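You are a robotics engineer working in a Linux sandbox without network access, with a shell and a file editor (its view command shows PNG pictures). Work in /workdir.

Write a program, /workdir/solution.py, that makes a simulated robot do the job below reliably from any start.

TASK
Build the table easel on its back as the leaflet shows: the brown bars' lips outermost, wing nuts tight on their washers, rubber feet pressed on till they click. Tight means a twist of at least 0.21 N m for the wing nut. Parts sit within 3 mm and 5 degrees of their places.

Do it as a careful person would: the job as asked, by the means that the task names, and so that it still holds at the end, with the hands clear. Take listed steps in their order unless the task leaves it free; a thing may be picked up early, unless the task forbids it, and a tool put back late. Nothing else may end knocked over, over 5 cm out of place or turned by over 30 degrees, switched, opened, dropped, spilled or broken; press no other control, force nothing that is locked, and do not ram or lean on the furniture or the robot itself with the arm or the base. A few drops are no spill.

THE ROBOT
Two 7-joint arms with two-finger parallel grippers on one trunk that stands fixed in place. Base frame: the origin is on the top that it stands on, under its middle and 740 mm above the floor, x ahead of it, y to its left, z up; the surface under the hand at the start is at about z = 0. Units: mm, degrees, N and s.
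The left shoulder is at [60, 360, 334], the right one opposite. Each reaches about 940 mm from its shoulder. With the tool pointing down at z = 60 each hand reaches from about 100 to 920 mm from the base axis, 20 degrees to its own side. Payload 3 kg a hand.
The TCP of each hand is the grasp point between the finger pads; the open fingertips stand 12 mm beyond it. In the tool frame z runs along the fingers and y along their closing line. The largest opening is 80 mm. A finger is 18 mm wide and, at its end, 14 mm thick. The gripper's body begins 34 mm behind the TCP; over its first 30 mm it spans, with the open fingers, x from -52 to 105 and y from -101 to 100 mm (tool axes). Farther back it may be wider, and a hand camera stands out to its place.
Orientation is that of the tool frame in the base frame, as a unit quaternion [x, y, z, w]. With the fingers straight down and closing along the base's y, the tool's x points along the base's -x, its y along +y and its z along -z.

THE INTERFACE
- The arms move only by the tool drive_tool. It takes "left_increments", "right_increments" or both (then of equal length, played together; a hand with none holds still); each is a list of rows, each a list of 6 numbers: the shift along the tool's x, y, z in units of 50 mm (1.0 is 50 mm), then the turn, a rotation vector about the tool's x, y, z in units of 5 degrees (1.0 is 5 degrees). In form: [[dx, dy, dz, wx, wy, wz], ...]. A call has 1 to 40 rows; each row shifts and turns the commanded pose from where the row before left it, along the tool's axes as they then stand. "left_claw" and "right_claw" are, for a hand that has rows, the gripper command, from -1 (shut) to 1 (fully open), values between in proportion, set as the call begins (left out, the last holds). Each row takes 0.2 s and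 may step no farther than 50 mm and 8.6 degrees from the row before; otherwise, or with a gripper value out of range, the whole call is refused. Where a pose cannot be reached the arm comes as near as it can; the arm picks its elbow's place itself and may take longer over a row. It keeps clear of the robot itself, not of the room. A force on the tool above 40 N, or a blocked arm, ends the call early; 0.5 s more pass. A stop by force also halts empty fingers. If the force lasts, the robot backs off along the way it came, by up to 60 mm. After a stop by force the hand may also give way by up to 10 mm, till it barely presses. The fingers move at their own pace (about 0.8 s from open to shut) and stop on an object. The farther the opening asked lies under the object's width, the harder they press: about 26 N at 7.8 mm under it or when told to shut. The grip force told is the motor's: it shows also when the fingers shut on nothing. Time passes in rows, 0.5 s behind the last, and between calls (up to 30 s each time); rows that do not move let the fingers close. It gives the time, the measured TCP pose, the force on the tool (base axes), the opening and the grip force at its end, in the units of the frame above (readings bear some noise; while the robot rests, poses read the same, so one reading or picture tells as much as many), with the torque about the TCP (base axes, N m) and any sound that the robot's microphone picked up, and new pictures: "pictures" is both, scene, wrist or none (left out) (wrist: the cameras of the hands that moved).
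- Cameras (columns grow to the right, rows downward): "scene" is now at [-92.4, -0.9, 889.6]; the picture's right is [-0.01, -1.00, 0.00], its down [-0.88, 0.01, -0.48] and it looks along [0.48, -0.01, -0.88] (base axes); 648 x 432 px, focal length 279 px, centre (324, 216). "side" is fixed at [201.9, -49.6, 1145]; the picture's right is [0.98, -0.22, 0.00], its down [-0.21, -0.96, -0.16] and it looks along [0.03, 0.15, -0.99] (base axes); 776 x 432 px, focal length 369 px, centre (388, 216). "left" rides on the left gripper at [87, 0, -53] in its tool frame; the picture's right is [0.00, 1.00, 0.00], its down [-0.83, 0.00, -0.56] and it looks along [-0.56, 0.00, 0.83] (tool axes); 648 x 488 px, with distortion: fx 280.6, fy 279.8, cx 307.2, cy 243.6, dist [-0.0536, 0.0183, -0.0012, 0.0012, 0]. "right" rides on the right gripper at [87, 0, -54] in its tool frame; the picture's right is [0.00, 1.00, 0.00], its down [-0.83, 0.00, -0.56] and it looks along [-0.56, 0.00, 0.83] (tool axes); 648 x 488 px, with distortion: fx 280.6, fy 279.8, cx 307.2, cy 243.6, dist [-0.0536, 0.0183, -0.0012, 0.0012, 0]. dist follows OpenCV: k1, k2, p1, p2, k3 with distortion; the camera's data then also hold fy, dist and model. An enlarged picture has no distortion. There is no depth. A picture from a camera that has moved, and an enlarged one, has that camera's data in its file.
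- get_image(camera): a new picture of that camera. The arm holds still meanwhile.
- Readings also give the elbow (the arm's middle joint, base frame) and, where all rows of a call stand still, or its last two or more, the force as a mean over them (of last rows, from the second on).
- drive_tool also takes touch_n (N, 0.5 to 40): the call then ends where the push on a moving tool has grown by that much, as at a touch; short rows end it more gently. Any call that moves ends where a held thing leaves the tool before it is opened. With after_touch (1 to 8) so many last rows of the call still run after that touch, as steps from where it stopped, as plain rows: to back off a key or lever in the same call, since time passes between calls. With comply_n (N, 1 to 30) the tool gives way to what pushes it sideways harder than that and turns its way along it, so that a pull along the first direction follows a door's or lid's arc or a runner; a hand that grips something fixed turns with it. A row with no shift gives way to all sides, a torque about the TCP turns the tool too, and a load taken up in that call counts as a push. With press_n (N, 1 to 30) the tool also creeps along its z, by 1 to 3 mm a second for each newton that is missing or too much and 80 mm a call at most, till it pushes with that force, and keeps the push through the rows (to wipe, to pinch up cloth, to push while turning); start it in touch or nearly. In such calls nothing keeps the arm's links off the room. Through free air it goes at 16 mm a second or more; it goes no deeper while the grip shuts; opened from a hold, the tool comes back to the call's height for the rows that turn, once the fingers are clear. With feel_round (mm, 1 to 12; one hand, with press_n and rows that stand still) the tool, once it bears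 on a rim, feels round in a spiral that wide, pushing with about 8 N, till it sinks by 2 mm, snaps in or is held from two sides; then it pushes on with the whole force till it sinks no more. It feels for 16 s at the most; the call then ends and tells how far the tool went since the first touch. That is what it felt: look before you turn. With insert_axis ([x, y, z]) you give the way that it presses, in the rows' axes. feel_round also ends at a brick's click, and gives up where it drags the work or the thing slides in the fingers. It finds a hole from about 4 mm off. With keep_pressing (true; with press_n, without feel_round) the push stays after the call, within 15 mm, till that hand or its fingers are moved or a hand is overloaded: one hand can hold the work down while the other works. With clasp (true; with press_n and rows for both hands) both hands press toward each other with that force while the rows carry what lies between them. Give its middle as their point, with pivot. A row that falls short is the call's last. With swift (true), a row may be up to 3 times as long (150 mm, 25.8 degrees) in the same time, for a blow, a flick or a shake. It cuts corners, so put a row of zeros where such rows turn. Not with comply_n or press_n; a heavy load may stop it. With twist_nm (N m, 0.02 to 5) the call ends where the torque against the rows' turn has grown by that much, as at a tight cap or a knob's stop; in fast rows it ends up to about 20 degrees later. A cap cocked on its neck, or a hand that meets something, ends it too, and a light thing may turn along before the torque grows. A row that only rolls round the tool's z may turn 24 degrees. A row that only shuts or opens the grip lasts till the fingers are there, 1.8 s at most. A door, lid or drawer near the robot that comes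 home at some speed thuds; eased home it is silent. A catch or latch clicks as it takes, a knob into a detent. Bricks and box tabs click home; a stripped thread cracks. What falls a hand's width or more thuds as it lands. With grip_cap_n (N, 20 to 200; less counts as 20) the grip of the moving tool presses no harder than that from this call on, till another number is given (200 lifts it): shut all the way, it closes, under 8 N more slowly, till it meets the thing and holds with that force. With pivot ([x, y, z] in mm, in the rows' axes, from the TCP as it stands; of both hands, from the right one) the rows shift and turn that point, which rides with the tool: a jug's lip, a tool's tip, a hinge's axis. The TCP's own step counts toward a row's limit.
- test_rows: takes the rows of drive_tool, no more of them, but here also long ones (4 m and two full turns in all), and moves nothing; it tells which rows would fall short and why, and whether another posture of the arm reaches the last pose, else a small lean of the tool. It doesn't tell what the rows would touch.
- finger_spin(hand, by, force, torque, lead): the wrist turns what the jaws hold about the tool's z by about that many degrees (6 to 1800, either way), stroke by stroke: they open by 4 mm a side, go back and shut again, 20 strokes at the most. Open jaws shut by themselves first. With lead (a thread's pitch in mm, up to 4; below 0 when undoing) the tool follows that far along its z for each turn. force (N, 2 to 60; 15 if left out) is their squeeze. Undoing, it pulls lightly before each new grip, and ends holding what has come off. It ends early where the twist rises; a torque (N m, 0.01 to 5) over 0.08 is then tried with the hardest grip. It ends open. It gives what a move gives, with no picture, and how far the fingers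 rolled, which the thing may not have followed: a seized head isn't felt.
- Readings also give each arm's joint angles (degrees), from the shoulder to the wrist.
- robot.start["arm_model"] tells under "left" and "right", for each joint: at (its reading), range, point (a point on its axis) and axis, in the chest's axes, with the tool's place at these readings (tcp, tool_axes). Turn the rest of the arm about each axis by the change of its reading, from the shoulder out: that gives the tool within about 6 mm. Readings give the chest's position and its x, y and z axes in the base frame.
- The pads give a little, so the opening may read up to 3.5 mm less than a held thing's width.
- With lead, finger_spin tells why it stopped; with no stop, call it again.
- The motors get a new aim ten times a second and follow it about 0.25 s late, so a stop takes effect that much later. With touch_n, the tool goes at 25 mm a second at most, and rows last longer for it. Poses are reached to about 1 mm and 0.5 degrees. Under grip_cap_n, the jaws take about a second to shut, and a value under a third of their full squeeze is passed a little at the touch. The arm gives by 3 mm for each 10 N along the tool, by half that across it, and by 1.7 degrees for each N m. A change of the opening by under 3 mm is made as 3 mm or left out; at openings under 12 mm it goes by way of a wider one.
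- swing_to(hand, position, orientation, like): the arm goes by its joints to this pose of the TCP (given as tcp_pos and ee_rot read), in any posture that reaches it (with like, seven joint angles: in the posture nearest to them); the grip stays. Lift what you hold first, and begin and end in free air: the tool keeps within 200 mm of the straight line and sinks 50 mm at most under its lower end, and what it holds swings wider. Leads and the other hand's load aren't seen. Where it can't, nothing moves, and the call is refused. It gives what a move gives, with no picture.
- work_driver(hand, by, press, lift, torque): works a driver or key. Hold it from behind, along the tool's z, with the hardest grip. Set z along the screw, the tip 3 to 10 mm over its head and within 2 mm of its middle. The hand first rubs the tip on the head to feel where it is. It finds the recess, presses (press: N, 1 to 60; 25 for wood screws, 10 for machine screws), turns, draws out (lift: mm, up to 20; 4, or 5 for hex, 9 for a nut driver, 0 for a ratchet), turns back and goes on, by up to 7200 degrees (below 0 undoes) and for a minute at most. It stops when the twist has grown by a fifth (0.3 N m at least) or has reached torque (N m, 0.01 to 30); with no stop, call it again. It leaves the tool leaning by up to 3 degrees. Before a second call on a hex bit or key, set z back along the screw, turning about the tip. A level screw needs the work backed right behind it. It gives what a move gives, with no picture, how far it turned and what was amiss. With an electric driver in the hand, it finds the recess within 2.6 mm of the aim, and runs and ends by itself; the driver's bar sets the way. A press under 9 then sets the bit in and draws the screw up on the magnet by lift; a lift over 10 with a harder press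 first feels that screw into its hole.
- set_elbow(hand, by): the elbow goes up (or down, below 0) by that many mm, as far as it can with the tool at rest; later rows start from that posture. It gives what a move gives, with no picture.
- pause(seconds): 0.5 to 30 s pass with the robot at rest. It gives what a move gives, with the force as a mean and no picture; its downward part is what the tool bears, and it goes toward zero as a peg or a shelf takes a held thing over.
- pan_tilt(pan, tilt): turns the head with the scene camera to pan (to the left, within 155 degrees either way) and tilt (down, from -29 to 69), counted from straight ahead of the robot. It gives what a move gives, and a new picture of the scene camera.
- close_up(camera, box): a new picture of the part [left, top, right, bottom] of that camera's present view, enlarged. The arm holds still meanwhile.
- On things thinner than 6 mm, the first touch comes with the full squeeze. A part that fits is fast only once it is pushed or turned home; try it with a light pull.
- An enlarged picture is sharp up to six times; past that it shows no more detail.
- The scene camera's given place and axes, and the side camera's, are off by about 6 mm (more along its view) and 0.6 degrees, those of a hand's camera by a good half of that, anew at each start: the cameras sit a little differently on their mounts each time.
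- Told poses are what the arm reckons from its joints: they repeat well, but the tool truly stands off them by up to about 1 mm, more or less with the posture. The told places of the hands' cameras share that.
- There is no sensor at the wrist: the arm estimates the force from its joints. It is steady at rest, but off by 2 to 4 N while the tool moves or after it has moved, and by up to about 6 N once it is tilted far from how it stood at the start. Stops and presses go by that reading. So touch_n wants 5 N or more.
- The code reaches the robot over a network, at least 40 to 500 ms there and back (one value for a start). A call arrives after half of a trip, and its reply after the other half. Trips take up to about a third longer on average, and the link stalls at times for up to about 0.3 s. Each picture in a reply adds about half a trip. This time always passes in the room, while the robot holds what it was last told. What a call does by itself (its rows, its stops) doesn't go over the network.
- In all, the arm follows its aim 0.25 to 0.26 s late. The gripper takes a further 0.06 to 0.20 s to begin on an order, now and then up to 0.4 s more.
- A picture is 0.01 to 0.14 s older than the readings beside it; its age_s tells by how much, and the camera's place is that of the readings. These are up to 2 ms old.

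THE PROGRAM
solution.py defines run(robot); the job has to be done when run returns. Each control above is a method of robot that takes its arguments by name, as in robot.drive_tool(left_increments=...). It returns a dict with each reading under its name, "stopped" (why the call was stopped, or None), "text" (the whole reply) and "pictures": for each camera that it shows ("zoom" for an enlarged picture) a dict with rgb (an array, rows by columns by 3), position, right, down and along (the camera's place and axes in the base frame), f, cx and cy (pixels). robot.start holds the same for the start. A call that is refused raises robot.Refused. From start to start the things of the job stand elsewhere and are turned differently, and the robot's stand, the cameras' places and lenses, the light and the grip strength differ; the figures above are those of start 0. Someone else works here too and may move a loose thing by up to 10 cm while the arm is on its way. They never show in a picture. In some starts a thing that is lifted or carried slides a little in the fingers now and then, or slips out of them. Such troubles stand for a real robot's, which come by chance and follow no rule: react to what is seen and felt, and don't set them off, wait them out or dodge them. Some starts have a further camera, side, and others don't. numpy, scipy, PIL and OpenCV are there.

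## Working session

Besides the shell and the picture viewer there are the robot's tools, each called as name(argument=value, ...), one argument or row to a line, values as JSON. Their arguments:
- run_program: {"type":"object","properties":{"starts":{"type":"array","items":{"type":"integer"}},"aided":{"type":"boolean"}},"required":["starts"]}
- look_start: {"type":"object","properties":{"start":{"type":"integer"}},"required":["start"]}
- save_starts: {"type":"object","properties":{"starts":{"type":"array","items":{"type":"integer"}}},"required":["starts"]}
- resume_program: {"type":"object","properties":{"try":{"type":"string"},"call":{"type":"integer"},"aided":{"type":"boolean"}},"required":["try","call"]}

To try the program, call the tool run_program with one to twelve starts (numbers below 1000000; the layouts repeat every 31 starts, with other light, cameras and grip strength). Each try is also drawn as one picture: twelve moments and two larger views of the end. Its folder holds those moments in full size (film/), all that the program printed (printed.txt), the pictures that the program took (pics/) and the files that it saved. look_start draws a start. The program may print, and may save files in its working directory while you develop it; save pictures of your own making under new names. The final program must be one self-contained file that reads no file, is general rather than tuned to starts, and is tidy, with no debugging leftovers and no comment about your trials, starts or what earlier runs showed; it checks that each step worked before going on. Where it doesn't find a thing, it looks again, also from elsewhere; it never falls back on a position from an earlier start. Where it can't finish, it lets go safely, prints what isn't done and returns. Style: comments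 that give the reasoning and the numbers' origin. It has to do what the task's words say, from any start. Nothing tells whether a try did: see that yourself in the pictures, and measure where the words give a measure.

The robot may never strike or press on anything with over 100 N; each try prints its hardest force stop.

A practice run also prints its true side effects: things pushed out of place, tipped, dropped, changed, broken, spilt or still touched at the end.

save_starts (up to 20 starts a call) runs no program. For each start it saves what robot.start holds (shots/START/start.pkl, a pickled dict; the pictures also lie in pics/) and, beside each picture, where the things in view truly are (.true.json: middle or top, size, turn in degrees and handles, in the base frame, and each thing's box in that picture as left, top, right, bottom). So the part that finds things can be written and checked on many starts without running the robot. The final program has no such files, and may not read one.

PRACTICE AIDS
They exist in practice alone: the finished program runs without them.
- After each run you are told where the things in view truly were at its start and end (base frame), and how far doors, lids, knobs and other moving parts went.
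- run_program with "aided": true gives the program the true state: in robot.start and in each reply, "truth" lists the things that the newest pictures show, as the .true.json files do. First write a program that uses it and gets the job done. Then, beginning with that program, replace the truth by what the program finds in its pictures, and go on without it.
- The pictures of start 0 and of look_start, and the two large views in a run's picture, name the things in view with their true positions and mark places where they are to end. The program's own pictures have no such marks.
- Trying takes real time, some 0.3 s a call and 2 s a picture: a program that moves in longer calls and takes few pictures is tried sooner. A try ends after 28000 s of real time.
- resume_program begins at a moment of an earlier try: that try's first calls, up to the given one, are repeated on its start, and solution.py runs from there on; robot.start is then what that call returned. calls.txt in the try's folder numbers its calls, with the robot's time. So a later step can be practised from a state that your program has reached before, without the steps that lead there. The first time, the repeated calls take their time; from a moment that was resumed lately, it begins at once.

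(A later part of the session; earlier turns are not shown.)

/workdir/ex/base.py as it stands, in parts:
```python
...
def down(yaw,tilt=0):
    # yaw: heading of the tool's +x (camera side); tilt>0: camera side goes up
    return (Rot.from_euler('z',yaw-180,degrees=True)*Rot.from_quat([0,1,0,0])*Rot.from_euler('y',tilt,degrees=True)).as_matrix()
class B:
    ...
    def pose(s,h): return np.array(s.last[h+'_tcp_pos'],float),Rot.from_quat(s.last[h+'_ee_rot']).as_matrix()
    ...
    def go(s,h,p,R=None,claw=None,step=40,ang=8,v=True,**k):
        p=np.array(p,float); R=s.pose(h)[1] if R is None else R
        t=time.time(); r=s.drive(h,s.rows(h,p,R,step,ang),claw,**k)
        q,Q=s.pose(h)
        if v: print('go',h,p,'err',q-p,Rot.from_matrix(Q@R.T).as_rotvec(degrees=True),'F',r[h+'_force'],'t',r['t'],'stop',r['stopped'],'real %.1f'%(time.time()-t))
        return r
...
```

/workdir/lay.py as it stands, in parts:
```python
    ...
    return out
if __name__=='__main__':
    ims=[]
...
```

```bash
cd /workdir; head -32 runs/004_start0/printed.txt; cat > mont.py <<'E'
import sys,glob,cv2,numpy as np
def mont(files,out,cols=3,w=648):
    ims=[]
    for f in files:
        im=cv2.imread(f); h=w*3//4
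        k=min(w/im.shape[1],h/im.shape[0]); im=cv2.resize(im,None,fx=k,fy=k,interpolation=cv2.INTER_AREA if k<1 else cv2.INTER_CUBIC)
        c=np.zeros((h,w,3),np.uint8); c[:im.shape[0],:im.shape[1]]=im[:h,:w]
        cv2.putText(c,f.split('/')[-1][:-4],(5,18),0,.55,(0,255,255),1); ims.append(c)
    while len(ims)%cols: ims.append(ims[0]*0)
    cv2.imwrite(out,np.vstack([np.hstack(ims[i:i+cols]) for i in range(0,len(ims),cols)]))
if __name__=='__main__':
    out,cols,w=sys.argv[1],int(sys.argv[2]),int(sys.argv[3]); mont(sys.argv[4:],out,cols,w)
E
f=(runs/004_start0/pics/*zoom.png); python3 mont.py pics/a.png 3 560 ${f[@]:0:9}; python3 mont.py pics/b.png 3 560 ${f[@]:9}; ls runs/004_start0/pics/*.png | wc -l
```

```text
[[-0.94  0.   -0.34]
 [ 0.    1.    0.  ]
 [ 0.34  0.   -0.94]]
go left [380. 273. 300.] err [ 0.   0.3 -0.7] [ 0.   -0.23  0.11] F [2.0, -1.7, 0.8] t 1.5 stop None real 1.4
t: 1.5
left_tcp_pos: [380.0, 273.3, 299.3]
left_ee_rot: [-0.001, 1.0, 0.0, 0.002]
left_force: [2.0, -1.7, 0.8]
left_wrist_torque: [0.23, 0.34, 0.07]
left_opening: 80.0
left_gripper_force: 0.0
left_joint angles: [9.3, -38.0, 5.9, 159.0, 4.2, 58.7, 11.8]
left_elbow: [-69.0, 373.1, 634.1]
right_tcp_pos: [569.3, -264.7, 304.9]
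right_ee_rot: [0.0, 1.0, 0.0, -0.001]
right_force: [0.7, -0.4, -0.6]
right_wrist_torque: [-0.11, 0.04, -0.02]
right_opening: 80.0
right_gripper_force: 0.0
right_joint angles: [4.5, -3.3, 6.1, 126.6, 0.4, 56.7, 10.3]
right_elbow: [122.9, -346.1, 654.0]
left joints allow a turn about the tool's z of: [280.0, -140.0]
chest position: [-0.0, -0.1, 334.0]
chest axes: [[1.0, 0.0001, 0.0], [-0.0001, 1.0, 0.0], [0.0, 0.0, 1.0]]
head pan, tilt: [-0.8, 61.6]
go right [ 380. -265.  300.] err [-0.7 -0.6 -0.3] [ 0.   -0.23  0.  ] F [-0.6, 0.9, -1.1] t 3.2 stop None real 1.6
go left [300. 200. 300.] err [9.6 7.5 0.9] [ 0.31  3.51 -0.27] F [1.0, 0.1, 1.9] t 5.5 stop None real 3.3
go right [ 300. -220.  300.] err [15.4 -8.2  0.6] [-0.3  5.4 -0.2] F [0.4, 0.4, -1.3] t 7.3 stop None real 3.1
go right [ 435.68 -198.    129.32] err [-27.58  -6.    37.78] [ 0.35 -2.86 -0.08] F [0.5, 0.5, -1.6] t 9.1 stop None real 2.7
go right [ 284.09 -220.    105.62] err [-0.59 -0.2  -0.82] [-0.11 -0.34  0.11] F [0.8, 0.3, -1.4] t 11.3 stop None real 2.6
go right [ 242. -194.  150.] err [ 29.4 -16.4 -29.6] [ -0.17  -0.   -59.73] F [0.3, 0.0, -1.5] t 13.7 stop None real 1.8
go right [ 242.   -124.69   65.84] err [  9.3  -24.71  15.46] [  5.08  -2.92 -17.01] F [0.8, -1.6, 1.4] t 15.6 stop None real 3.0
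33
```

View /workdir/pics/a.png

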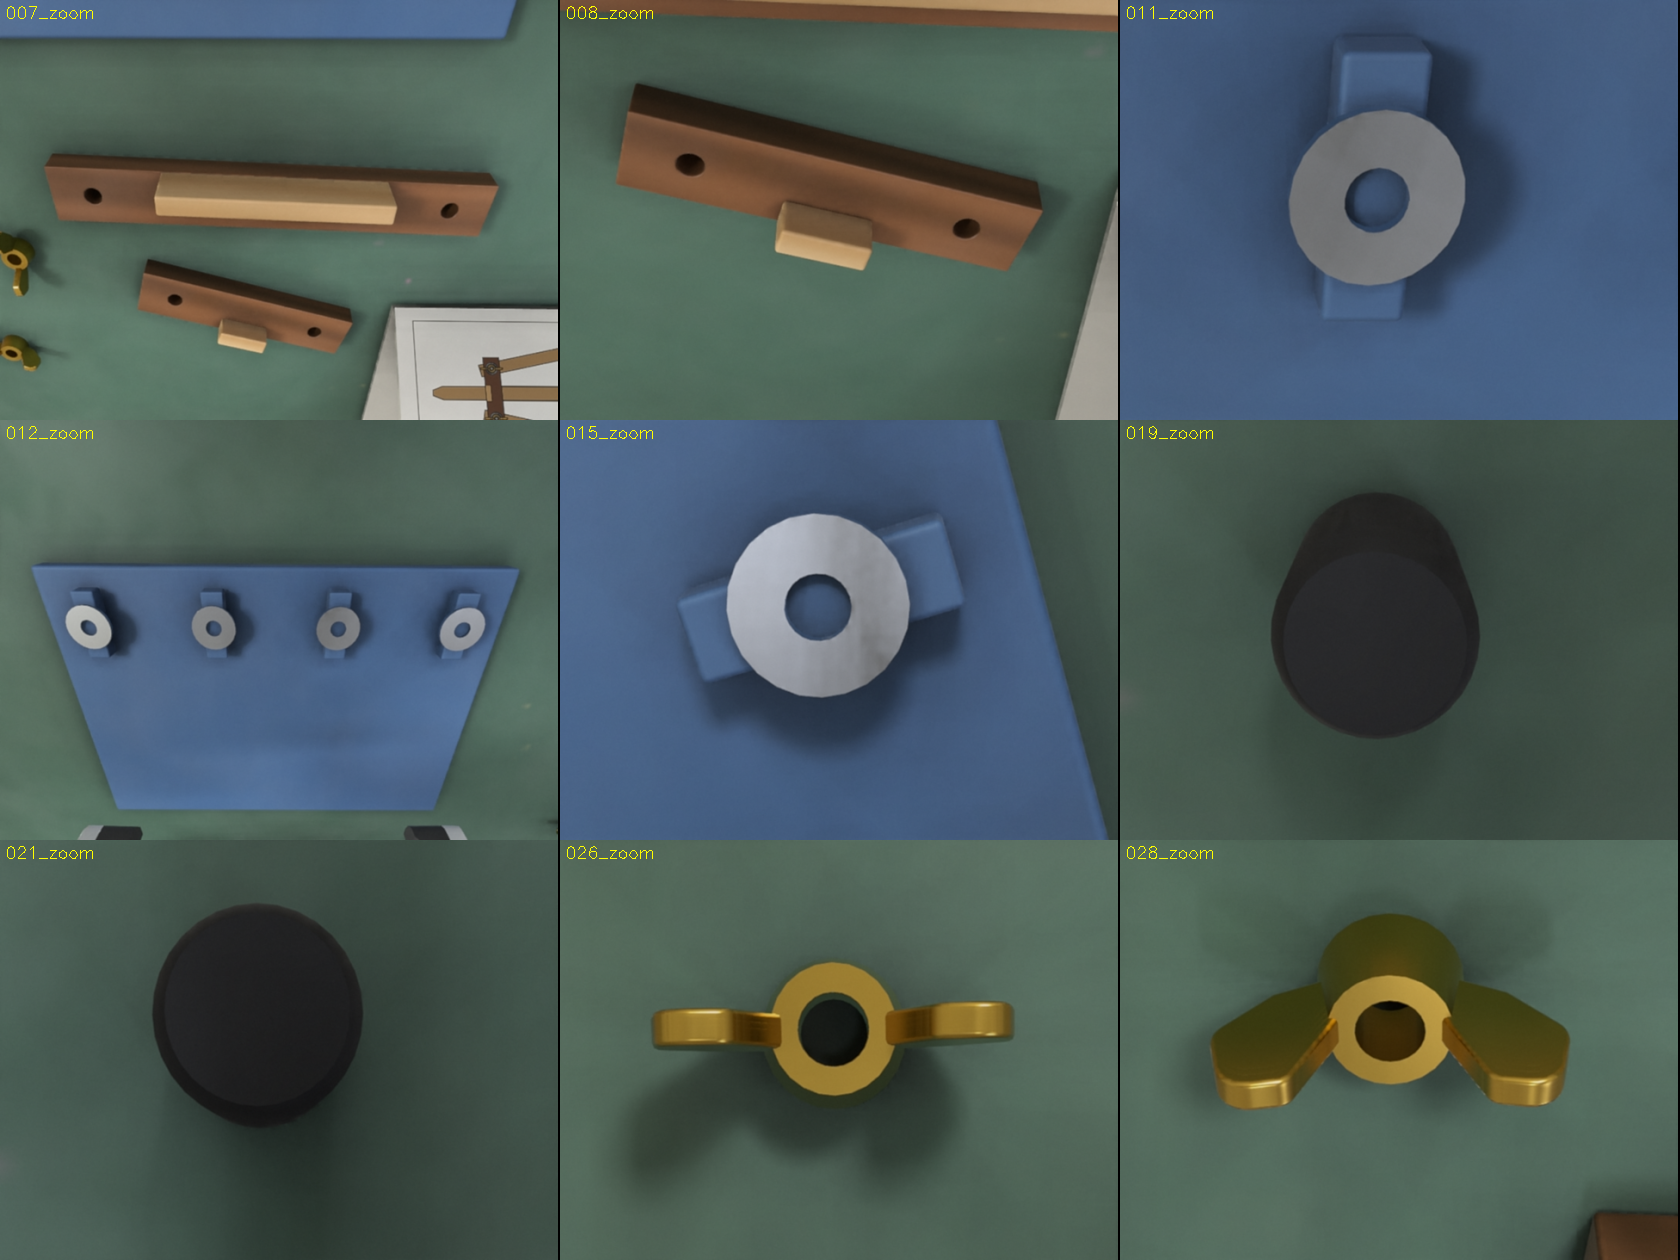

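View /workdir/pics/b.png

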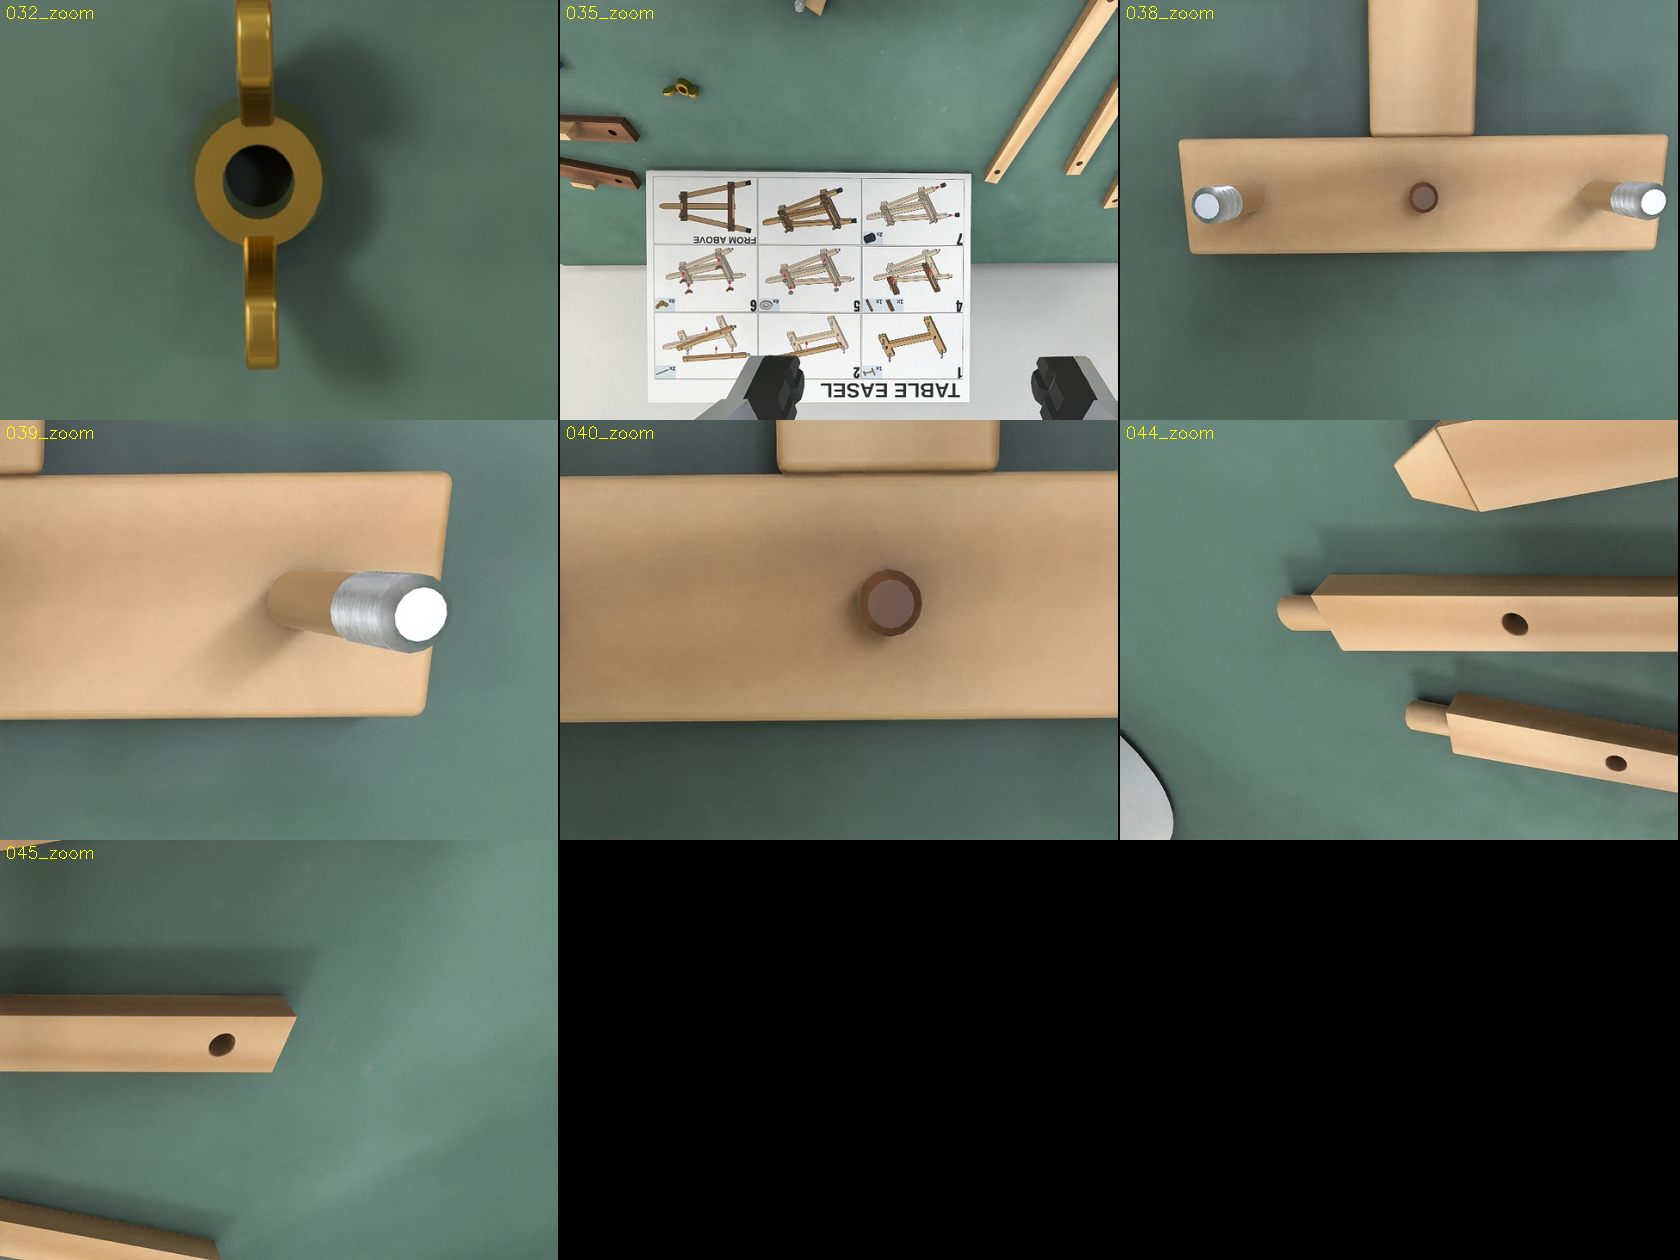

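```bash
cd /workdir; cat > ex/kin.py <<'E'
SH={'left':np.array([60.,360,334]),'right':np.array([60.,-360,334])}
SIGN={'left':np.array([-1,1,-1,-1,-1,-1,-1.]),'right':np.array([1,1,1,-1,1,-1,1.])}
ZERO=np.array([0,0,0,0,0,180,45.])
LIM=np.array([[-164,164],[-99,99],[-164,164],[-174,-6],[-164,164],[1,213],[-164,164.]])
DH=[(0,0,0),(0,0,-90),(0,316,90),(82.5,0,90),(-82.5,384,-90),(0,0,90),(88,0,90)]
def fk(h,q):
    q=np.radians(q); T=np.broadcast_to(np.eye(4),q.shape[:-1]+(4,4)).copy(); T[...,:3,3]=SH[h]; out=[]
    for i,(a,d,al) in enumerate(DH):
        c,s=np.cos(q[...,i]),np.sin(q[...,i]); ca,sa=np.cos(np.radians(al)),np.sin(np.radians(al))
        A=np.zeros(q.shape[:-1]+(4,4)); A[...,0,0]=c;A[...,0,1]=-s;A[...,0,3]=a
        A[...,1,0]=s*ca;A[...,1,1]=c*ca;A[...,1,2]=-sa;A[...,1,3]=-d*sa
        A[...,2,0]=s*sa;A[...,2,1]=c*sa;A[...,2,2]=ca;A[...,2,3]=d*ca;A[...,3,3]=1
        T=T@A; out.append(T)
    E=np.eye(4);E[:3,:3]=Rot.from_euler('z',135,degrees=True).as_matrix();E[2,3]=207
    out.append(T@E); return np.stack(out,-3)
E
cat > t.py <<'E'
exec(open('ex/base.py').read()); exec(open('ex/kin.py').read())
for i in (0,1,4,11,20):
    s=pickle.load(open(f'shots/{i}/start.pkl','rb'))
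    for h in SH:
        q=SIGN[h]*np.array(s['arm_model'][h]['at'])+ZERO
        T=fk(h,q); print(i,h,q,T[-1,:3,3]-s[h+'_tcp_pos'],Rot.from_matrix(T[-1,:3,:3]@Rot.from_quat(s[h+'_ee_rot']).as_matrix().T).as_rotvec(degrees=True),T[3,:3,3]-s[h+'_elbow'])
E
python3 t.py
```

```text
0 left [  -6.1    -7.32   -4.31 -136.16   -0.72  128.8    34.99] [ 0.05 -0.14 -0.07] [-0.   -0.06 -0.03] [ 0.34  0.54 -0.19]
0 right [   4.48   -3.34    6.04 -126.69    0.43  123.35   55.26] [-0.07 -0.06 -0.09] [0.   0.02 0.01] [-0.28 -0.29  0.24]
1 left [-41.25  16.11  -3.99 -95.29   1.17 111.38  -0.54] [-0.17 -0.12  0.05] [-0.03 -0.   -0.08] [-0.51 -0.16 -0.35]
1 right [ -18.44  -38.25    1.41 -156.98    1.08  118.76   27.27] [-0.2  -0.09  0.08] [-0.05 -0.05 -0.01] [-0.4   0.22  0.12]
4 left [ -34.47   17.74   -4.61 -106.63    1.75  124.37    4.99] [-0.16 -0.32 -0.18] [-0.01  0.04 -0.07] [ 0.4  -0.29 -0.18]
4 right [ -88.72  -19.72   -0.08 -145.1    -0.03  125.39  -43.79] [-0.12  0.07  0.05] [-0.01 -0.    0.01] [ 0.14 -0.05  0.1 ]
11 left [-35.93  37.63   2.26 -75.82  -1.51 113.42  11.46] [ 0.15 -0.34 -0.13] [-0.  0.  0.] [ 0.1   0.11 -0.07]
11 right [ -87.5   -22.47   -1.21 -141.2    -0.53  118.73  -43.36] [-0.3  -0.26 -0.04] [ 0.  0. -0.] [ 0.22  0.54 -0.47]
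20 left [ -14.79   -1.32   -4.6  -125.52   -0.14  124.22   25.74] [-0.04 -0.05  0.  ] [-0.01 -0.01 -0.05] [-0.34  0.57  0.11]
20 right [  18.15   -7.17    5.33 -141.65    0.92  134.47   67.76] [ 0.07  0.09 -0.03] [-0.02  0.03  0.03] [-0.52  0.58 -0.22]
```

```bash
cd /workdir; cat >> ex/kin.py <<'E'
def wrap(a): return (a+180)%360-180
def ik(h,p,R,q7=np.arange(-162,163,3.)):
    dot=lambda a,b:(a*b).sum(-1)[...,None]
    x7,y7,z7=(R@Rot.from_euler('z',-135,degrees=True).as_matrix()).T
    t=np.radians(np.repeat(q7,4))[:,None]; b6=np.resize([1,1,-1,-1],len(t))[:,None]; b2=np.resize([1,-1],len(t))[:,None]
    x6=np.cos(t)*x7-np.sin(t)*y7; z6=np.sin(t)*x7+np.cos(t)*y7; y6=-z7
    D=p-207*z7-88*x6-SH[h]
    A,Bq=384*316-82.5**2,82.5*700
    with np.errstate(invalid='ignore',divide='ignore'):
        q4=-np.arccos((dot(D,D)-316**2-384**2-2*82.5**2)/2/np.hypot(A,Bq))-np.arctan2(Bq,A)
        s,c=np.sin(q4),np.cos(q4); Dx,Dy=316*s+82.5*c-82.5,316*c-82.5*s+384
        u,v=dot(x6,D),dot(y6,D); q6=np.arctan2(u,v)+b6*np.arccos(Dy/np.hypot(u,v))
        z5=np.sin(q6)*x6+np.cos(q6)*y6; x5=np.cos(q6)*x6-np.sin(q6)*y6
        x4=(D-Dy*z5)/Dx; q5=np.arctan2(dot(x4,z6),dot(x4,x5))
        z3=s*x4+c*z5; x3=c*x4-s*z5
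        q2=b2*np.arccos(z3[:,2:]); q1=np.arctan2(b2*z3[:,1:2],b2*z3[:,:1])
    q3=np.arctan2(dot(x3,np.c_[-np.sin(q1),np.cos(q1),0*q1]),dot(x3,np.c_[np.cos(q2)*np.cos(q1),np.cos(q2)*np.sin(q1),-np.sin(q2)]))
    q=np.degrees(np.c_[q1,q2,q3,q4,q5,q6,t]); q[:,5]=(q[:,5]+70)%360-70
    return q[((q>=LIM[:,0])&(q<=LIM[:,1])).all(1)]
NOM=np.array([0,0,0,-120,0,120,0.])
def best(h,p,R,ref=None):
    q=ik(h,np.array(p,float),R)
    if not len(q): return None
    m=np.minimum(q-LIM[:,0],LIM[:,1]-q)
    c=(np.maximum(0,15-m)**2).sum(1)*20+q[:,2]**2+.3*q[:,4]**2+.05*q[:,0]**2
    return q[c.argmin()]
def swing(b,h,p,R,q=None):
    q=best(h,p,R) if q is None else q
    t=time.time(); t0=b.last['t']
    try: b.last=b.r.swing_to(hand=h,position=[float(v) for v in p],orientation=[float(v) for v in Rot.from_matrix(R).as_quat()],like=[float(v) for v in (q-ZERO)*SIGN[h]])
    except b.r.Refused as e: print('refused',h,p,q,e); return
    g=SIGN[h]*np.array(b.last[h+'_joint angles'])+ZERO; P,Q=b.pose(h)
    print('swing',h,p,'q',q.round(),'dq',(g-q).round(1),'err',P-p,Rot.from_matrix(Q@R.T).as_rotvec(degrees=True),'dt %.1f real %.1f'%(b.last['t']-t0,time.time()-t),b.last['stopped'],[l for l in b.last['text'].split('\n') if not l.startswith(('left','right','chest','head','t:'))])
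E
cat > t.py <<'E'
exec(open('ex/base.py').read()); exec(open('ex/kin.py').read())
p=np.array([300,100,20.]);R=down(170,10)
t=time.time();q=ik('left',p,R);print(time.time()-t,len(q));T=fk('left',q)[:,-1]
print(abs(T[:,:3,3]-p).max(),abs(T[:,:3,:3]-R).max()); print(q[::3]); print(best('left',p,R))
for r in (100,130,160,200,230,260,300,700,750,800,830,860):
    q=ik('left',np.array([60+r,360,8.]),down(180)); print(r,len(q),best('left',[60+r,360,8],down(180)))
E
python3 t.py
cat > ex/e2.py <<'E'
def run(robot):
    b=B(robot); t0=time.time()
    for h in SH:
        p,R=b.pose(h); b.go(h,[min(p[0],560),p[1],400],v=False)
    swing(b,'left',[350,520,400],down(180,20))
    for y in (-250,-500,-750):
        swing(b,'right',[330 if y>-700 else 280,y,400],down(180,20)); r=robot.get_image(camera='right')
    for y in (520,250,0):
        swing(b,'left',[330,y,400],down(180,20)); r=robot.get_image(camera='left')
    print('real',t0,time.time())
E
cat ex/base.py ex/kin.py ex/e2.py > solution.py
```

```text
0.0008187294006347656 64
5.115907697472721e-13 1.2212453270876722e-15
[[ -46.77   36.56    6.41 -123.06  162.01  210.4  -150.  ]
 [ -53.11   37.07   14.6  -123.99  152.81  211.53 -141.  ]
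 [ -57.64   37.75   20.27 -124.81  146.56  212.65 -135.  ]
 [-141.55  -55.18  115.72 -149.28   77.63  132.03  -39.  ]
 [  27.16   39.92  -55.83 -150.73   64.96  146.96  -33.  ]
 [-157.33  -35.8   127.65 -151.41   59.93  151.    -30.  ]
 [  14.64   30.2   -46.17 -152.67   50.72  156.46  -24.  ]
 [   3.93   25.1   -38.2  -154.26   37.77  161.26  -15.  ]
 [  -5.97   21.95  -31.16 -155.45   25.19  163.92   -6.  ]
 [ -15.7    19.88  -24.46 -156.19   12.68  165.31    3.  ]
 [ -22.4    18.91  -19.83 -156.42    4.35  165.69    9.  ]
 [ 154.11  -18.52  162.62 -156.45    0.18  165.75   12.  ]
 [ -37.22   17.76   -9.16 -156.21  -12.32  165.33   21.  ]
 [ -50.46   17.68    1.06 -155.48  -24.82  163.98   30.  ]
 [ -66.23   18.66   13.99 -154.3   -37.41  161.36   39.  ]
 [ -78.26   20.36   24.23 -153.29  -45.95  158.54   45.  ]
 [  95.32  -21.71 -150.22 -152.72  -50.33  156.65   48.  ]
 [ -98.2    26.07   41.58 -151.47  -59.52  151.3    54.  ]
 [  74.7   -29.61 -132.23 -150.79  -64.51  147.36   57.  ]
 [-121.02   43.45   61.2  -149.35  -76.91  133.1    63.  ]
 [  37.37  -95.53 -105.51 -149.35 -103.09   83.51   63.  ]
 [ 163.17  -41.02  146.17 -124.42 -149.43  212.09  162.  ]]
[ -37.22   17.76   -9.16 -156.21  -12.32  165.33   21.  ]
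100 2 [  32.98   18.94  -12.69 -173.83  161.51  167.01  -96.  ]
130 30 [  40.85   19.48  -16.96 -171.19  150.33  168.67  -81.  ]
160 57 [  29.47   19.57  -10.59 -166.47  148.3   173.27  -84.  ]
200 81 [  31.24   20.27  -10.57 -163.36  132.2   175.08  -66.  ]
230 123 [  28.98   20.69   -8.52 -161.25  119.96  176.54  -54.  ]
260 157 [ -22.94   21.02    3.62 -159.41 -106.56  178.65  132.  ]
300 118 [  -2.54   20.51   14.98 -163.96   53.7   186.45    3.  ]
700 41 [  0.    53.26  -0.   -86.88   0.   140.14  45.  ]
750 25 [  0.    62.69  -0.   -68.48   0.   131.17  45.  ]
800 0 None
830 0 None
860 0 None
```

run_program(
  starts=[5,11,15,25],
)

```text
start 5: the program ran to its end; ended at 21 s after 15 calls; force stops 0; side effects: none; picture: runs/005_start5/film.png
truly, at the start (base frame, mm): easel back frame middle [255.0, 61.0, 25.0], turned -93.0 degrees; easel leg middle [269.0, 224.0, 6.0], turned -11.0 degrees; easel leg middle [308.0, 405.0, 6.0], turned 20.0 degrees; easel mast middle [341.0, 513.0, 6.0], turned 178.0 degrees; canvas ledge middle [534.0, -322.0, 16.0], turned -82.0 degrees; top clamp bar middle [185.0, -425.0, 12.0], turned -23.0 degrees; easel washer middle [264.0, -134.0, 18.0], turned 92.0 degrees; easel washer middle [265.0, -186.0, 18.0], turned 92.0 degrees; easel washer middle [267.0, -238.0, 18.0], turned 92.0 degrees; easel washer middle [268.0, -290.0, 18.0], turned 92.0 degrees; wing nut middle [422.0, -108.0, 9.0], turned 137.0 degrees; wing nut middle [103.0, -185.0, 9.0], turned 70.0 degrees; wing nut middle [455.0, -311.0, 9.0], turned 18.0 degrees; wing nut middle [47.0, -73.0, 9.0], turned -53.0 degrees; rubber foot middle [363.0, -91.0, 8.0], turned -171.0 degrees; rubber foot middle [371.0, -153.0, 19.0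], turned 23.0 degrees
truly, at the end (base frame, mm): easel back frame middle [255.0, 61.0, 25.0], turned -93.0 degrees; easel leg middle [269.0, 224.0, 6.0], turned -11.0 degrees; easel leg middle [308.0, 405.0, 6.0], turned 20.0 degrees; easel mast middle [341.0, 513.0, 6.0], turned 178.0 degrees; canvas ledge middle [534.0, -322.0, 16.0], turned -82.0 degrees; top clamp bar middle [185.0, -425.0, 12.0], turned -23.0 degrees; easel washer middle [264.0, -134.0, 18.0], turned 92.0 degrees; easel washer middle [265.0, -186.0, 18.0], turned 92.0 degrees; easel washer middle [267.0, -238.0, 18.0], turned 92.0 degrees; easel washer middle [268.0, -290.0, 18.0], turned 92.0 degrees; wing nut middle [422.0, -108.0, 9.0], turned 137.0 degrees; wing nut middle [103.0, -185.0, 9.0], turned 70.0 degrees; wing nut middle [455.0, -311.0, 9.0], turned 18.0 degrees; wing nut middle [47.0, -73.0, 9.0], turned -53.0 degrees; rubber foot middle [363.0, -91.0, 8.0], turned -171.0 degrees; rubber foot middle [371.0, -153.0, 19.0], turned 23.0 degrees
swing left [350, 520, 400] q [  27.  -29.   -3. -135.    7.   88.   69.] dq [-0.1 -0.   0.2  0.  -0.  -0.1  0.1] err [-0.8  0.5  0.5] [-0.25  0.04 -0.07] dt 3.8 real 3.0 None []
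swing right [330, -250, 400] q [  19.  -36.   -1. -140.    5.   85.   63.] dq [-0.8 -0.3  0.7 -0.3  0.2  0.1 -0.4] err [-0.9 -0.4 -0.4] [ 0.02 -0.19  0.11] dt 1.6 real 1.9 None []
swing right [330, -500, 400] q [ -21.  -34.   -1. -139.   -8.   86.   24.] dq [ 0.7 -0.1 -0.7  0.   0.   0.  -0. ] err [-0.1 -0.4  0. ] [ 0.36 -0.19  0.05] dt 2.5 real 1.5 None []
swing right [280, -750, 400] q [ -60.  -13.    6. -122.  -15.   97.   -6.] dq [ 1.6 -0.2 -1.4 -0.2 -0.3  0.2  0.1] err [-0.2  0.  -0.3] [-0.09 -0.08  0.13] dt 2.6 real 1.3 None []
swing left [330, 520, 400] q [  25.  -32.    0. -138.    8.   87.   69.] dq [ 0.3  0.  -0.2  0.  -0.2 -0.1  0.2] err [-0.1 -0.3  0.3] [-0.25  0.04 -0.07] dt 1.5 real 0.8 None []
swing left [330, 250, 400] q [ -19.  -36.    1. -140.   -5.   85.   27.] dq [ 0.7 -0.1 -0.6  0.  -0.1 -0.1  0. ] err [-0.5  0.   0.1] [0.27 0.04 0.19] dt 2.7 real 1.3 None []
swing left [330, 0, 400] q [ -55.  -11.    8. -120.  -13.   95.    0.] dq [ 1.5  0.  -1.3 -0.  -0.5 -0.1  0.1] err [-0.5 -0.4 -0.1] [-0.09  0.17  0.13] dt 2.4 real 1.2 None []
real 1798069136.9021916 1798069158.775689

start 11: the program ran to its end; ended at 19 s after 15 calls; force stops 0; side effects: none; picture: runs/005_start11/film.png
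truly, at the start (base frame, mm): easel back frame middle [293.0, -427.0, 25.0], turned -20.0 degrees; easel leg middle [442.0, -206.0, 6.0], turned 5.0 degrees; easel leg middle [345.0, -153.0, 6.0], turned 5.0 degrees; easel mast middle [464.0, -33.0, 6.0], turned 152.0 degrees; canvas ledge middle [416.0, -793.0, 16.0], turned -97.0 degrees; top clamp bar middle [549.0, -790.0, 12.0], turned -115.0 degrees; easel washer middle [228.0, -709.0, 18.0], turned 92.0 degrees; easel washer middle [230.0, -761.0, 18.0], turned 92.0 degrees; easel washer middle [232.0, -813.0, 18.0], turned 92.0 degrees; easel washer middle [235.0, -865.0, 18.0], turned 92.0 degrees; wing nut middle [372.0, -619.0, 9.0], turned 84.0 degrees; wing nut middle [81.0, -574.0, 9.0], turned 123.0 degrees; wing nut middle [327.0, -903.0, 5.0], turned 174.0 degrees; wing nut middle [185.0, -973.0, 9.0], turned 156.0 degrees; rubber foot middle [132.0, -662.0, 10.0], turned -69.0 degrees; rubber foot middle [162.0, -813.0, 10.0], turned -4.0 degrees
truly, at the end (base frame, mm): easel back frame middle [293.0, -427.0, 25.0], turned -20.0 degrees; easel leg middle [442.0, -206.0, 6.0], turned 5.0 degrees; easel leg middle [345.0, -153.0, 6.0], turned 5.0 degrees; easel mast middle [464.0, -33.0, 6.0], turned 152.0 degrees; canvas ledge middle [416.0, -793.0, 16.0], turned -97.0 degrees; top clamp bar middle [549.0, -790.0, 12.0], turned -115.0 degrees; easel washer middle [228.0, -709.0, 18.0], turned 92.0 degrees; easel washer middle [230.0, -761.0, 18.0], turned 92.0 degrees; easel washer middle [232.0, -813.0, 18.0], turned 92.0 degrees; easel washer middle [235.0, -865.0, 18.0], turned 92.0 degrees; wing nut middle [372.0, -619.0, 9.0], turned 84.0 degrees; wing nut middle [81.0, -574.0, 9.0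], turned 123.0 degrees; wing nut middle [327.0, -903.0, 5.0], turned 174.0 degrees; wing nut middle [185.0, -973.0, 9.0], turned 156.0 degrees; rubber foot middle [132.0, -662.0, 10.0], turned -69.0 degrees; rubber foot middle [162.0, -813.0, 10.0], turned -4.0 degrees
swing left [350, 520, 400] q [  27.  -29.   -3. -135.    7.   88.   69.] dq [-0.4 -0.1  0.4 -0.1  0.2  0.2 -0.3] err [-0.2  0.1  0.1] [ 0.25 -0.08  0.07] dt 2.9 real 2.8 None []
swing right [330, -250, 400] q [  19.  -36.   -1. -140.    5.   85.   63.] dq [-0.8 -0.1  0.6 -0.1  0.3  0.  -0.6] err [-0.4  0.2 -0.1] [0.15 0.04 0.21] dt 3.8 real 3.5 None []
swing right [330, -500, 400] q [ -21.  -34.   -1. -139.   -8.   86.   24.] dq [ 0.7 -0.1 -0.6  0.  -0.2  0.   0.3] err [-0.3 -0.3  0. ] [-0.02 -0.08 -0.11] dt 2.0 real 1.3 None []
swing right [280, -750, 400] q [ -60.  -13.    6. -122.  -15.   97.   -6.] dq [ 1.3  0.1 -1.1  0.1 -0.3 -0.   0.2] err [ 0.1 -0.3 -0.3] [-0.11  0.04  0.02] dt 2.2 real 1.3 None []
swing left [330, 520, 400] q [  25.  -32.    0. -138.    8.   87.   69.] dq [ 0.1 -0.3 -0.2 -0.2  0.1  0.1  0. ] err [-0.4 -0.4  0.1] [ 0.25 -0.08  0.07] dt 1.1 real 0.7 None []
swing left [330, 250, 400] q [ -19.  -36.    1. -140.   -5.   85.   27.] dq [ 0.6 -0.1 -0.6 -0.1 -0.1  0.   0.5] err [ 0.2 -0.2 -0.1] [-0.06 -0.08 -0.34] dt 2.3 real 1.3 None []
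swing left [330, 0, 400] q [ -55.  -11.    8. -120.  -13.   95.    0.] dq [ 1.9  0.  -1.8 -0.  -0.2 -0.1  0.3] err [-0.4 -0.3  0.2] [ 0.09 -0.08 -0.13] dt 2.0 real 1.6 None []
real 1798069137.4434793 1798069160.544872

start 15: the program ran to its end; ended at 15 s after 15 calls; force stops 0; side effects: none; picture: runs/005_start15/film.png
truly, at the start (base frame, mm): easel back frame middle [232.0, 93.0, 25.0], turned -92.0 degrees; easel leg middle [286.0, 378.0, 6.0], turned -6.0 degrees; easel leg middle [410.0, 473.0, 6.0], turned -3.0 degrees; easel mast middle [274.0, 590.0, 6.0], turned 176.0 degrees; canvas ledge middle [410.0, -160.0, 16.0], turned -88.0 degrees; top clamp bar middle [472.0, -178.0, 12.0], turned 97.0 degrees; wing nut middle [358.0, 125.0, 9.0], turned 41.0 degrees; wing nut middle [127.0, -150.0, 9.0], turned -167.0 degrees; wing nut middle [87.0, -44.0, 9.0], turned -15.0 degrees; wing nut middle [29.0, -239.0, 9.0], turned 39.0 degrees; rubber foot middle [283.0, -312.0, 10.0], turned -87.0 degrees; rubber foot middle [363.0, -54.0, 8.0], turned 162.0 degrees; easel leaflet middle [577.0, 135.0, 133.0], turned -83.0 degrees
truly, at the end (base frame, mm): easel back frame middle [232.0, 93.0, 25.0], turned -92.0 degrees; easel leg middle [286.0, 378.0, 6.0], turned -6.0 degrees; easel leg middle [410.0, 473.0, 6.0], turned -3.0 degrees; easel mast middle [274.0, 590.0, 6.0], turned 176.0 degrees; canvas ledge middle [410.0, -160.0, 16.0], turned -88.0 degrees; top clamp bar middle [472.0, -178.0, 12.0], turned 97.0 degrees; easel washer middle [242.0, -92.0, 18.0], turned 90.0 degrees; easel washer middle [242.0, -144.0, 18.0], turned 90.0 degrees; easel washer middle [242.0, -196.0, 18.0], turned 90.0 degrees; easel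 washer middle [242.0, -248.0, 18.0], turned 90.0 degrees; wing nut middle [358.0, 125.0, 9.0], turned 41.0 degrees; wing nut middle [127.0, -150.0, 9.0], turned -167.0 degrees; wing nut middle [87.0, -44.0, 9.0], turned -15.0 degrees; wing nut middle [29.0, -239.0, 9.0], turned 39.0 degrees; rubber foot middle [283.0, -312.0, 10.0], turned -87.0 degrees; rubber foot middle [363.0, -54.0, 8.0], turned 162.0 degrees
swing left [350, 520, 400] q [  27.  -29.   -3. -135.    7.   88.   69.] dq [-0.4 -0.   0.3 -0.1  0.2  0.2  0. ] err [ 0.   0.1 -0.3] [ 0.07 -0.08 -0.25] dt 1.5 real 1.3 None []
swing right [330, -250, 400] q [  19.  -36.   -1. -140.    5.   85.   63.] dq [-0.7 -0.1  0.5 -0.1  0.2  0.  -0.3] err [-0.2 -0.3 -0.2] [0.   0.04 0.  ] dt 1.9 real 1.3 None []
swing right [330, -500, 400] q [ -21.  -34.   -1. -139.   -8.   86.   24.] dq [ 0.7 -0.2 -0.6 -0.2 -0.2  0.1  0.1] err [-0.4 -0.2 -0.3] [ 0.13 -0.19  0.09] dt 1.9 real 1.3 None []
swing right [280, -750, 400] q [ -60.  -13.    6. -122.  -15.   97.   -6.] dq [ 1.8  0.  -1.6 -0.1 -0.4  0.2  0.1] err [-0.2 -0.5 -0.5] [ 0.04 -0.08  0.23] dt 2.0 real 1.1 None []
swing left [330, 520, 400] q [  25.  -32.    0. -138.    8.   87.   69.] dq [ 0.  -0.2 -0.1 -0.2  0.1  0.1  0.1] err [-0.1 -0.4 -0.3] [ 0.07  0.04 -0.25] dt 1.0 real 0.6 None []
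swing left [330, 250, 400] q [ -19.  -36.    1. -140.   -5.   85.   27.] dq [ 0.7 -0.2 -0.7 -0.1 -0.2  0.1  0.2] err [-0.2 -0.5  0.1] [ 0.11 -0.19 -0.02] dt 2.1 real 1.2 None []
swing left [330, 0, 400] q [ -55.  -11.    8. -120.  -13.   95.    0.] dq [ 1.9  0.  -1.8 -0.  -0.3 -0.   0.2] err [-0.1 -0.2 -0.1] [ 0.11 -0.08 -0.02] dt 1.8 real 1.5 None []
real 1798069138.7227533 1798069158.598759

start 25: the program ran to its end; ended at 21 s after 15 calls; force stops 0; side effects: none; picture: runs/005_start25/film.png
truly, at the start (base frame, mm): easel back frame middle [265.0, 35.0, 25.0], turned -178.0 degrees; easel leg middle [246.0, 202.0, 6.0], turned 7.0 degrees; easel leg middle [468.0, 297.0, 6.0], turned 19.0 degrees; easel mast middle [490.0, 476.0, 6.0], turned 174.0 degrees; canvas ledge middle [519.0, -327.0, 16.0], turned -43.0 degrees; top clamp bar middle [220.0, -452.0, 12.0], turned -78.0 degrees; wing nut middle [537.0, -223.0, 9.0], turned 77.0 degrees; rubber foot middle [408.0, -326.0, 10.0], turned 45.0 degrees; rubber foot middle [356.0, -256.0, 19.0], turned 47.0 degrees; easel leaflet middle [509.0, 21.0, 133.0], turned -90.0 degrees; light switch rocker middle [736.0, -636.0, 403.0], turned to 7.0 degrees (shut -7.0, open 7.0); fittings board middle [290.0, -262.0, 9.0], turned -89.0 degrees; second light switch rocker middle [736.0, -663.0, 403.0], turned to 7.0 degrees (shut -7.0, open 7.0)
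truly, at the end (base frame, mm): easel back frame middle [265.0, 35.0, 25.0], turned -178.0 degrees; easel leg middle [246.0, 202.0, 6.0], turned 7.0 degrees; easel leg middle [468.0, 297.0, 6.0], turned 19.0 degrees; easel mast middle [490.0, 476.0, 6.0], turned 174.0 degrees; canvas ledge middle [519.0, -327.0, 16.0], turned -43.0 degrees; top clamp bar middle [220.0, -452.0, 12.0], turned -78.0 degrees; easel washer middle [241.0, -185.0, 18.0], turned 91.0 degrees; easel washer middle [241.0, -237.0, 18.0], turned 91.0 degrees; easel washer middle [242.0, -289.0, 18.0], turned 91.0 degrees; easel washer middle [243.0, -341.0, 18.0], turned 91.0 degrees; wing nut middle [334.0, -107.0, 9.0], turned 99.0 degrees; wing nut middle [537.0, -223.0, 9.0], turned 77.0 degrees; wing nut middle [344.0, -355.0, 18.0], turned 96.0 degrees; wing nut middle [115.0, 1.0, 9.0], turned 141.0 degrees; rubber foot middle [408.0, -326.0, 10.0], turned 45.0 degrees; rubber foot middle [356.0, -256.0, 19.0], turned 47.0 degrees
truly, parts that move: light switch rocker turns from -7 (shut) to 7 (open) degrees: 7 at the start, 7 to 7 on the way, 7 at the end; second light switch rocker turns from -7 (shut) to 7 (open) degrees: 7 at the start, 7 to 7 on the way, 7 at the end
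swing left [350, 520, 400] q [  27.  -29.   -3. -135.    7.   88.   69.] dq [-0.6 -0.1  0.6 -0.1  0.1  0.2  0.1] err [-0.1  0.   0.2] [-0.04 -0.19 -0.23] dt 2.8 real 2.1 None []
swing right [330, -250, 400] q [  19.  -36.   -1. -140.    5.   85.   63.] dq [-0.7 -0.1  0.6 -0.1  0.2  0.  -0.2] err [-0.2  0.5 -0.2] [ 0.   -0.08  0.  ] dt 1.9 real 2.0 None []
swing right [330, -500, 400] q [ -21.  -34.   -1. -139.   -8.   86.   24.] dq [ 0.6  0.1 -0.6  0.1 -0.2 -0.1  0.1] err [ 0.2 -0.6  0.2] [0.13 0.15 0.09] dt 2.7 real 1.5 None []
swing right [280, -750, 400] q [ -60.  -13.    6. -122.  -15.   97.   -6.] dq [ 1.   0.2 -1.   0.3  0.  -0.3  0.2] err [-0.5 -0.4 -0.4] [ 0.41  0.04 -0.31] dt 2.5 real 1.8 None []
swing left [330, 520, 400] q [  25.  -32.    0. -138.    8.   87.   69.] dq [ 0.  -0.2 -0.  -0.2 -0.   0.2  0.3] err [-0.7  0.2 -0.1] [-0.04 -0.19 -0.23] dt 1.6 real 0.7 None []
swing left [330, 250, 400] q [ -19.  -36.    1. -140.   -5.   85.   27.] dq [ 0.7 -0.3 -0.7 -0.2 -0.2  0.2  0.2] err [-0.6 -0.3 -0.3] [ 0.11 -0.3  -0.02] dt 2.7 real 1.7 None []
swing left [330, 0, 400] q [ -55.  -11.    8. -120.  -13.   95.    0.] dq [ 1.3 -0.1 -1.4 -0.1 -0.1  0.2 -0.1] err [-0.5 -0.5 -0.2] [ 0.13 -0.19  0.09] dt 2.8 real 1.3 None []
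real 1798069138.6325376 1798069161.3975785
```

```bash
cd /workdir; ls runs/005_start5/pics/*.png; python3 mont.py pics/a.png 3 600 $(ls runs/005_start5/pics/*.png | sed -n '5,7p') $(ls runs/005_start15/pics/*.png | sed -n '5p;8p;10p') $(ls runs/005_start25/pics/*.png | sed -n '5p;7p;8p')
```

```text
runs/005_start5/pics/000_left.png
runs/005_start5/pics/000_right.png
runs/005_start5/pics/000_scene.png
runs/005_start5/pics/000_side.png
runs/005_start5/pics/006_right.png
runs/005_start5/pics/008_right.png
runs/005_start5/pics/011_right.png
runs/005_start5/pics/013_left.png
runs/005_start5/pics/015_left.png
runs/005_start5/pics/018_left.png
```

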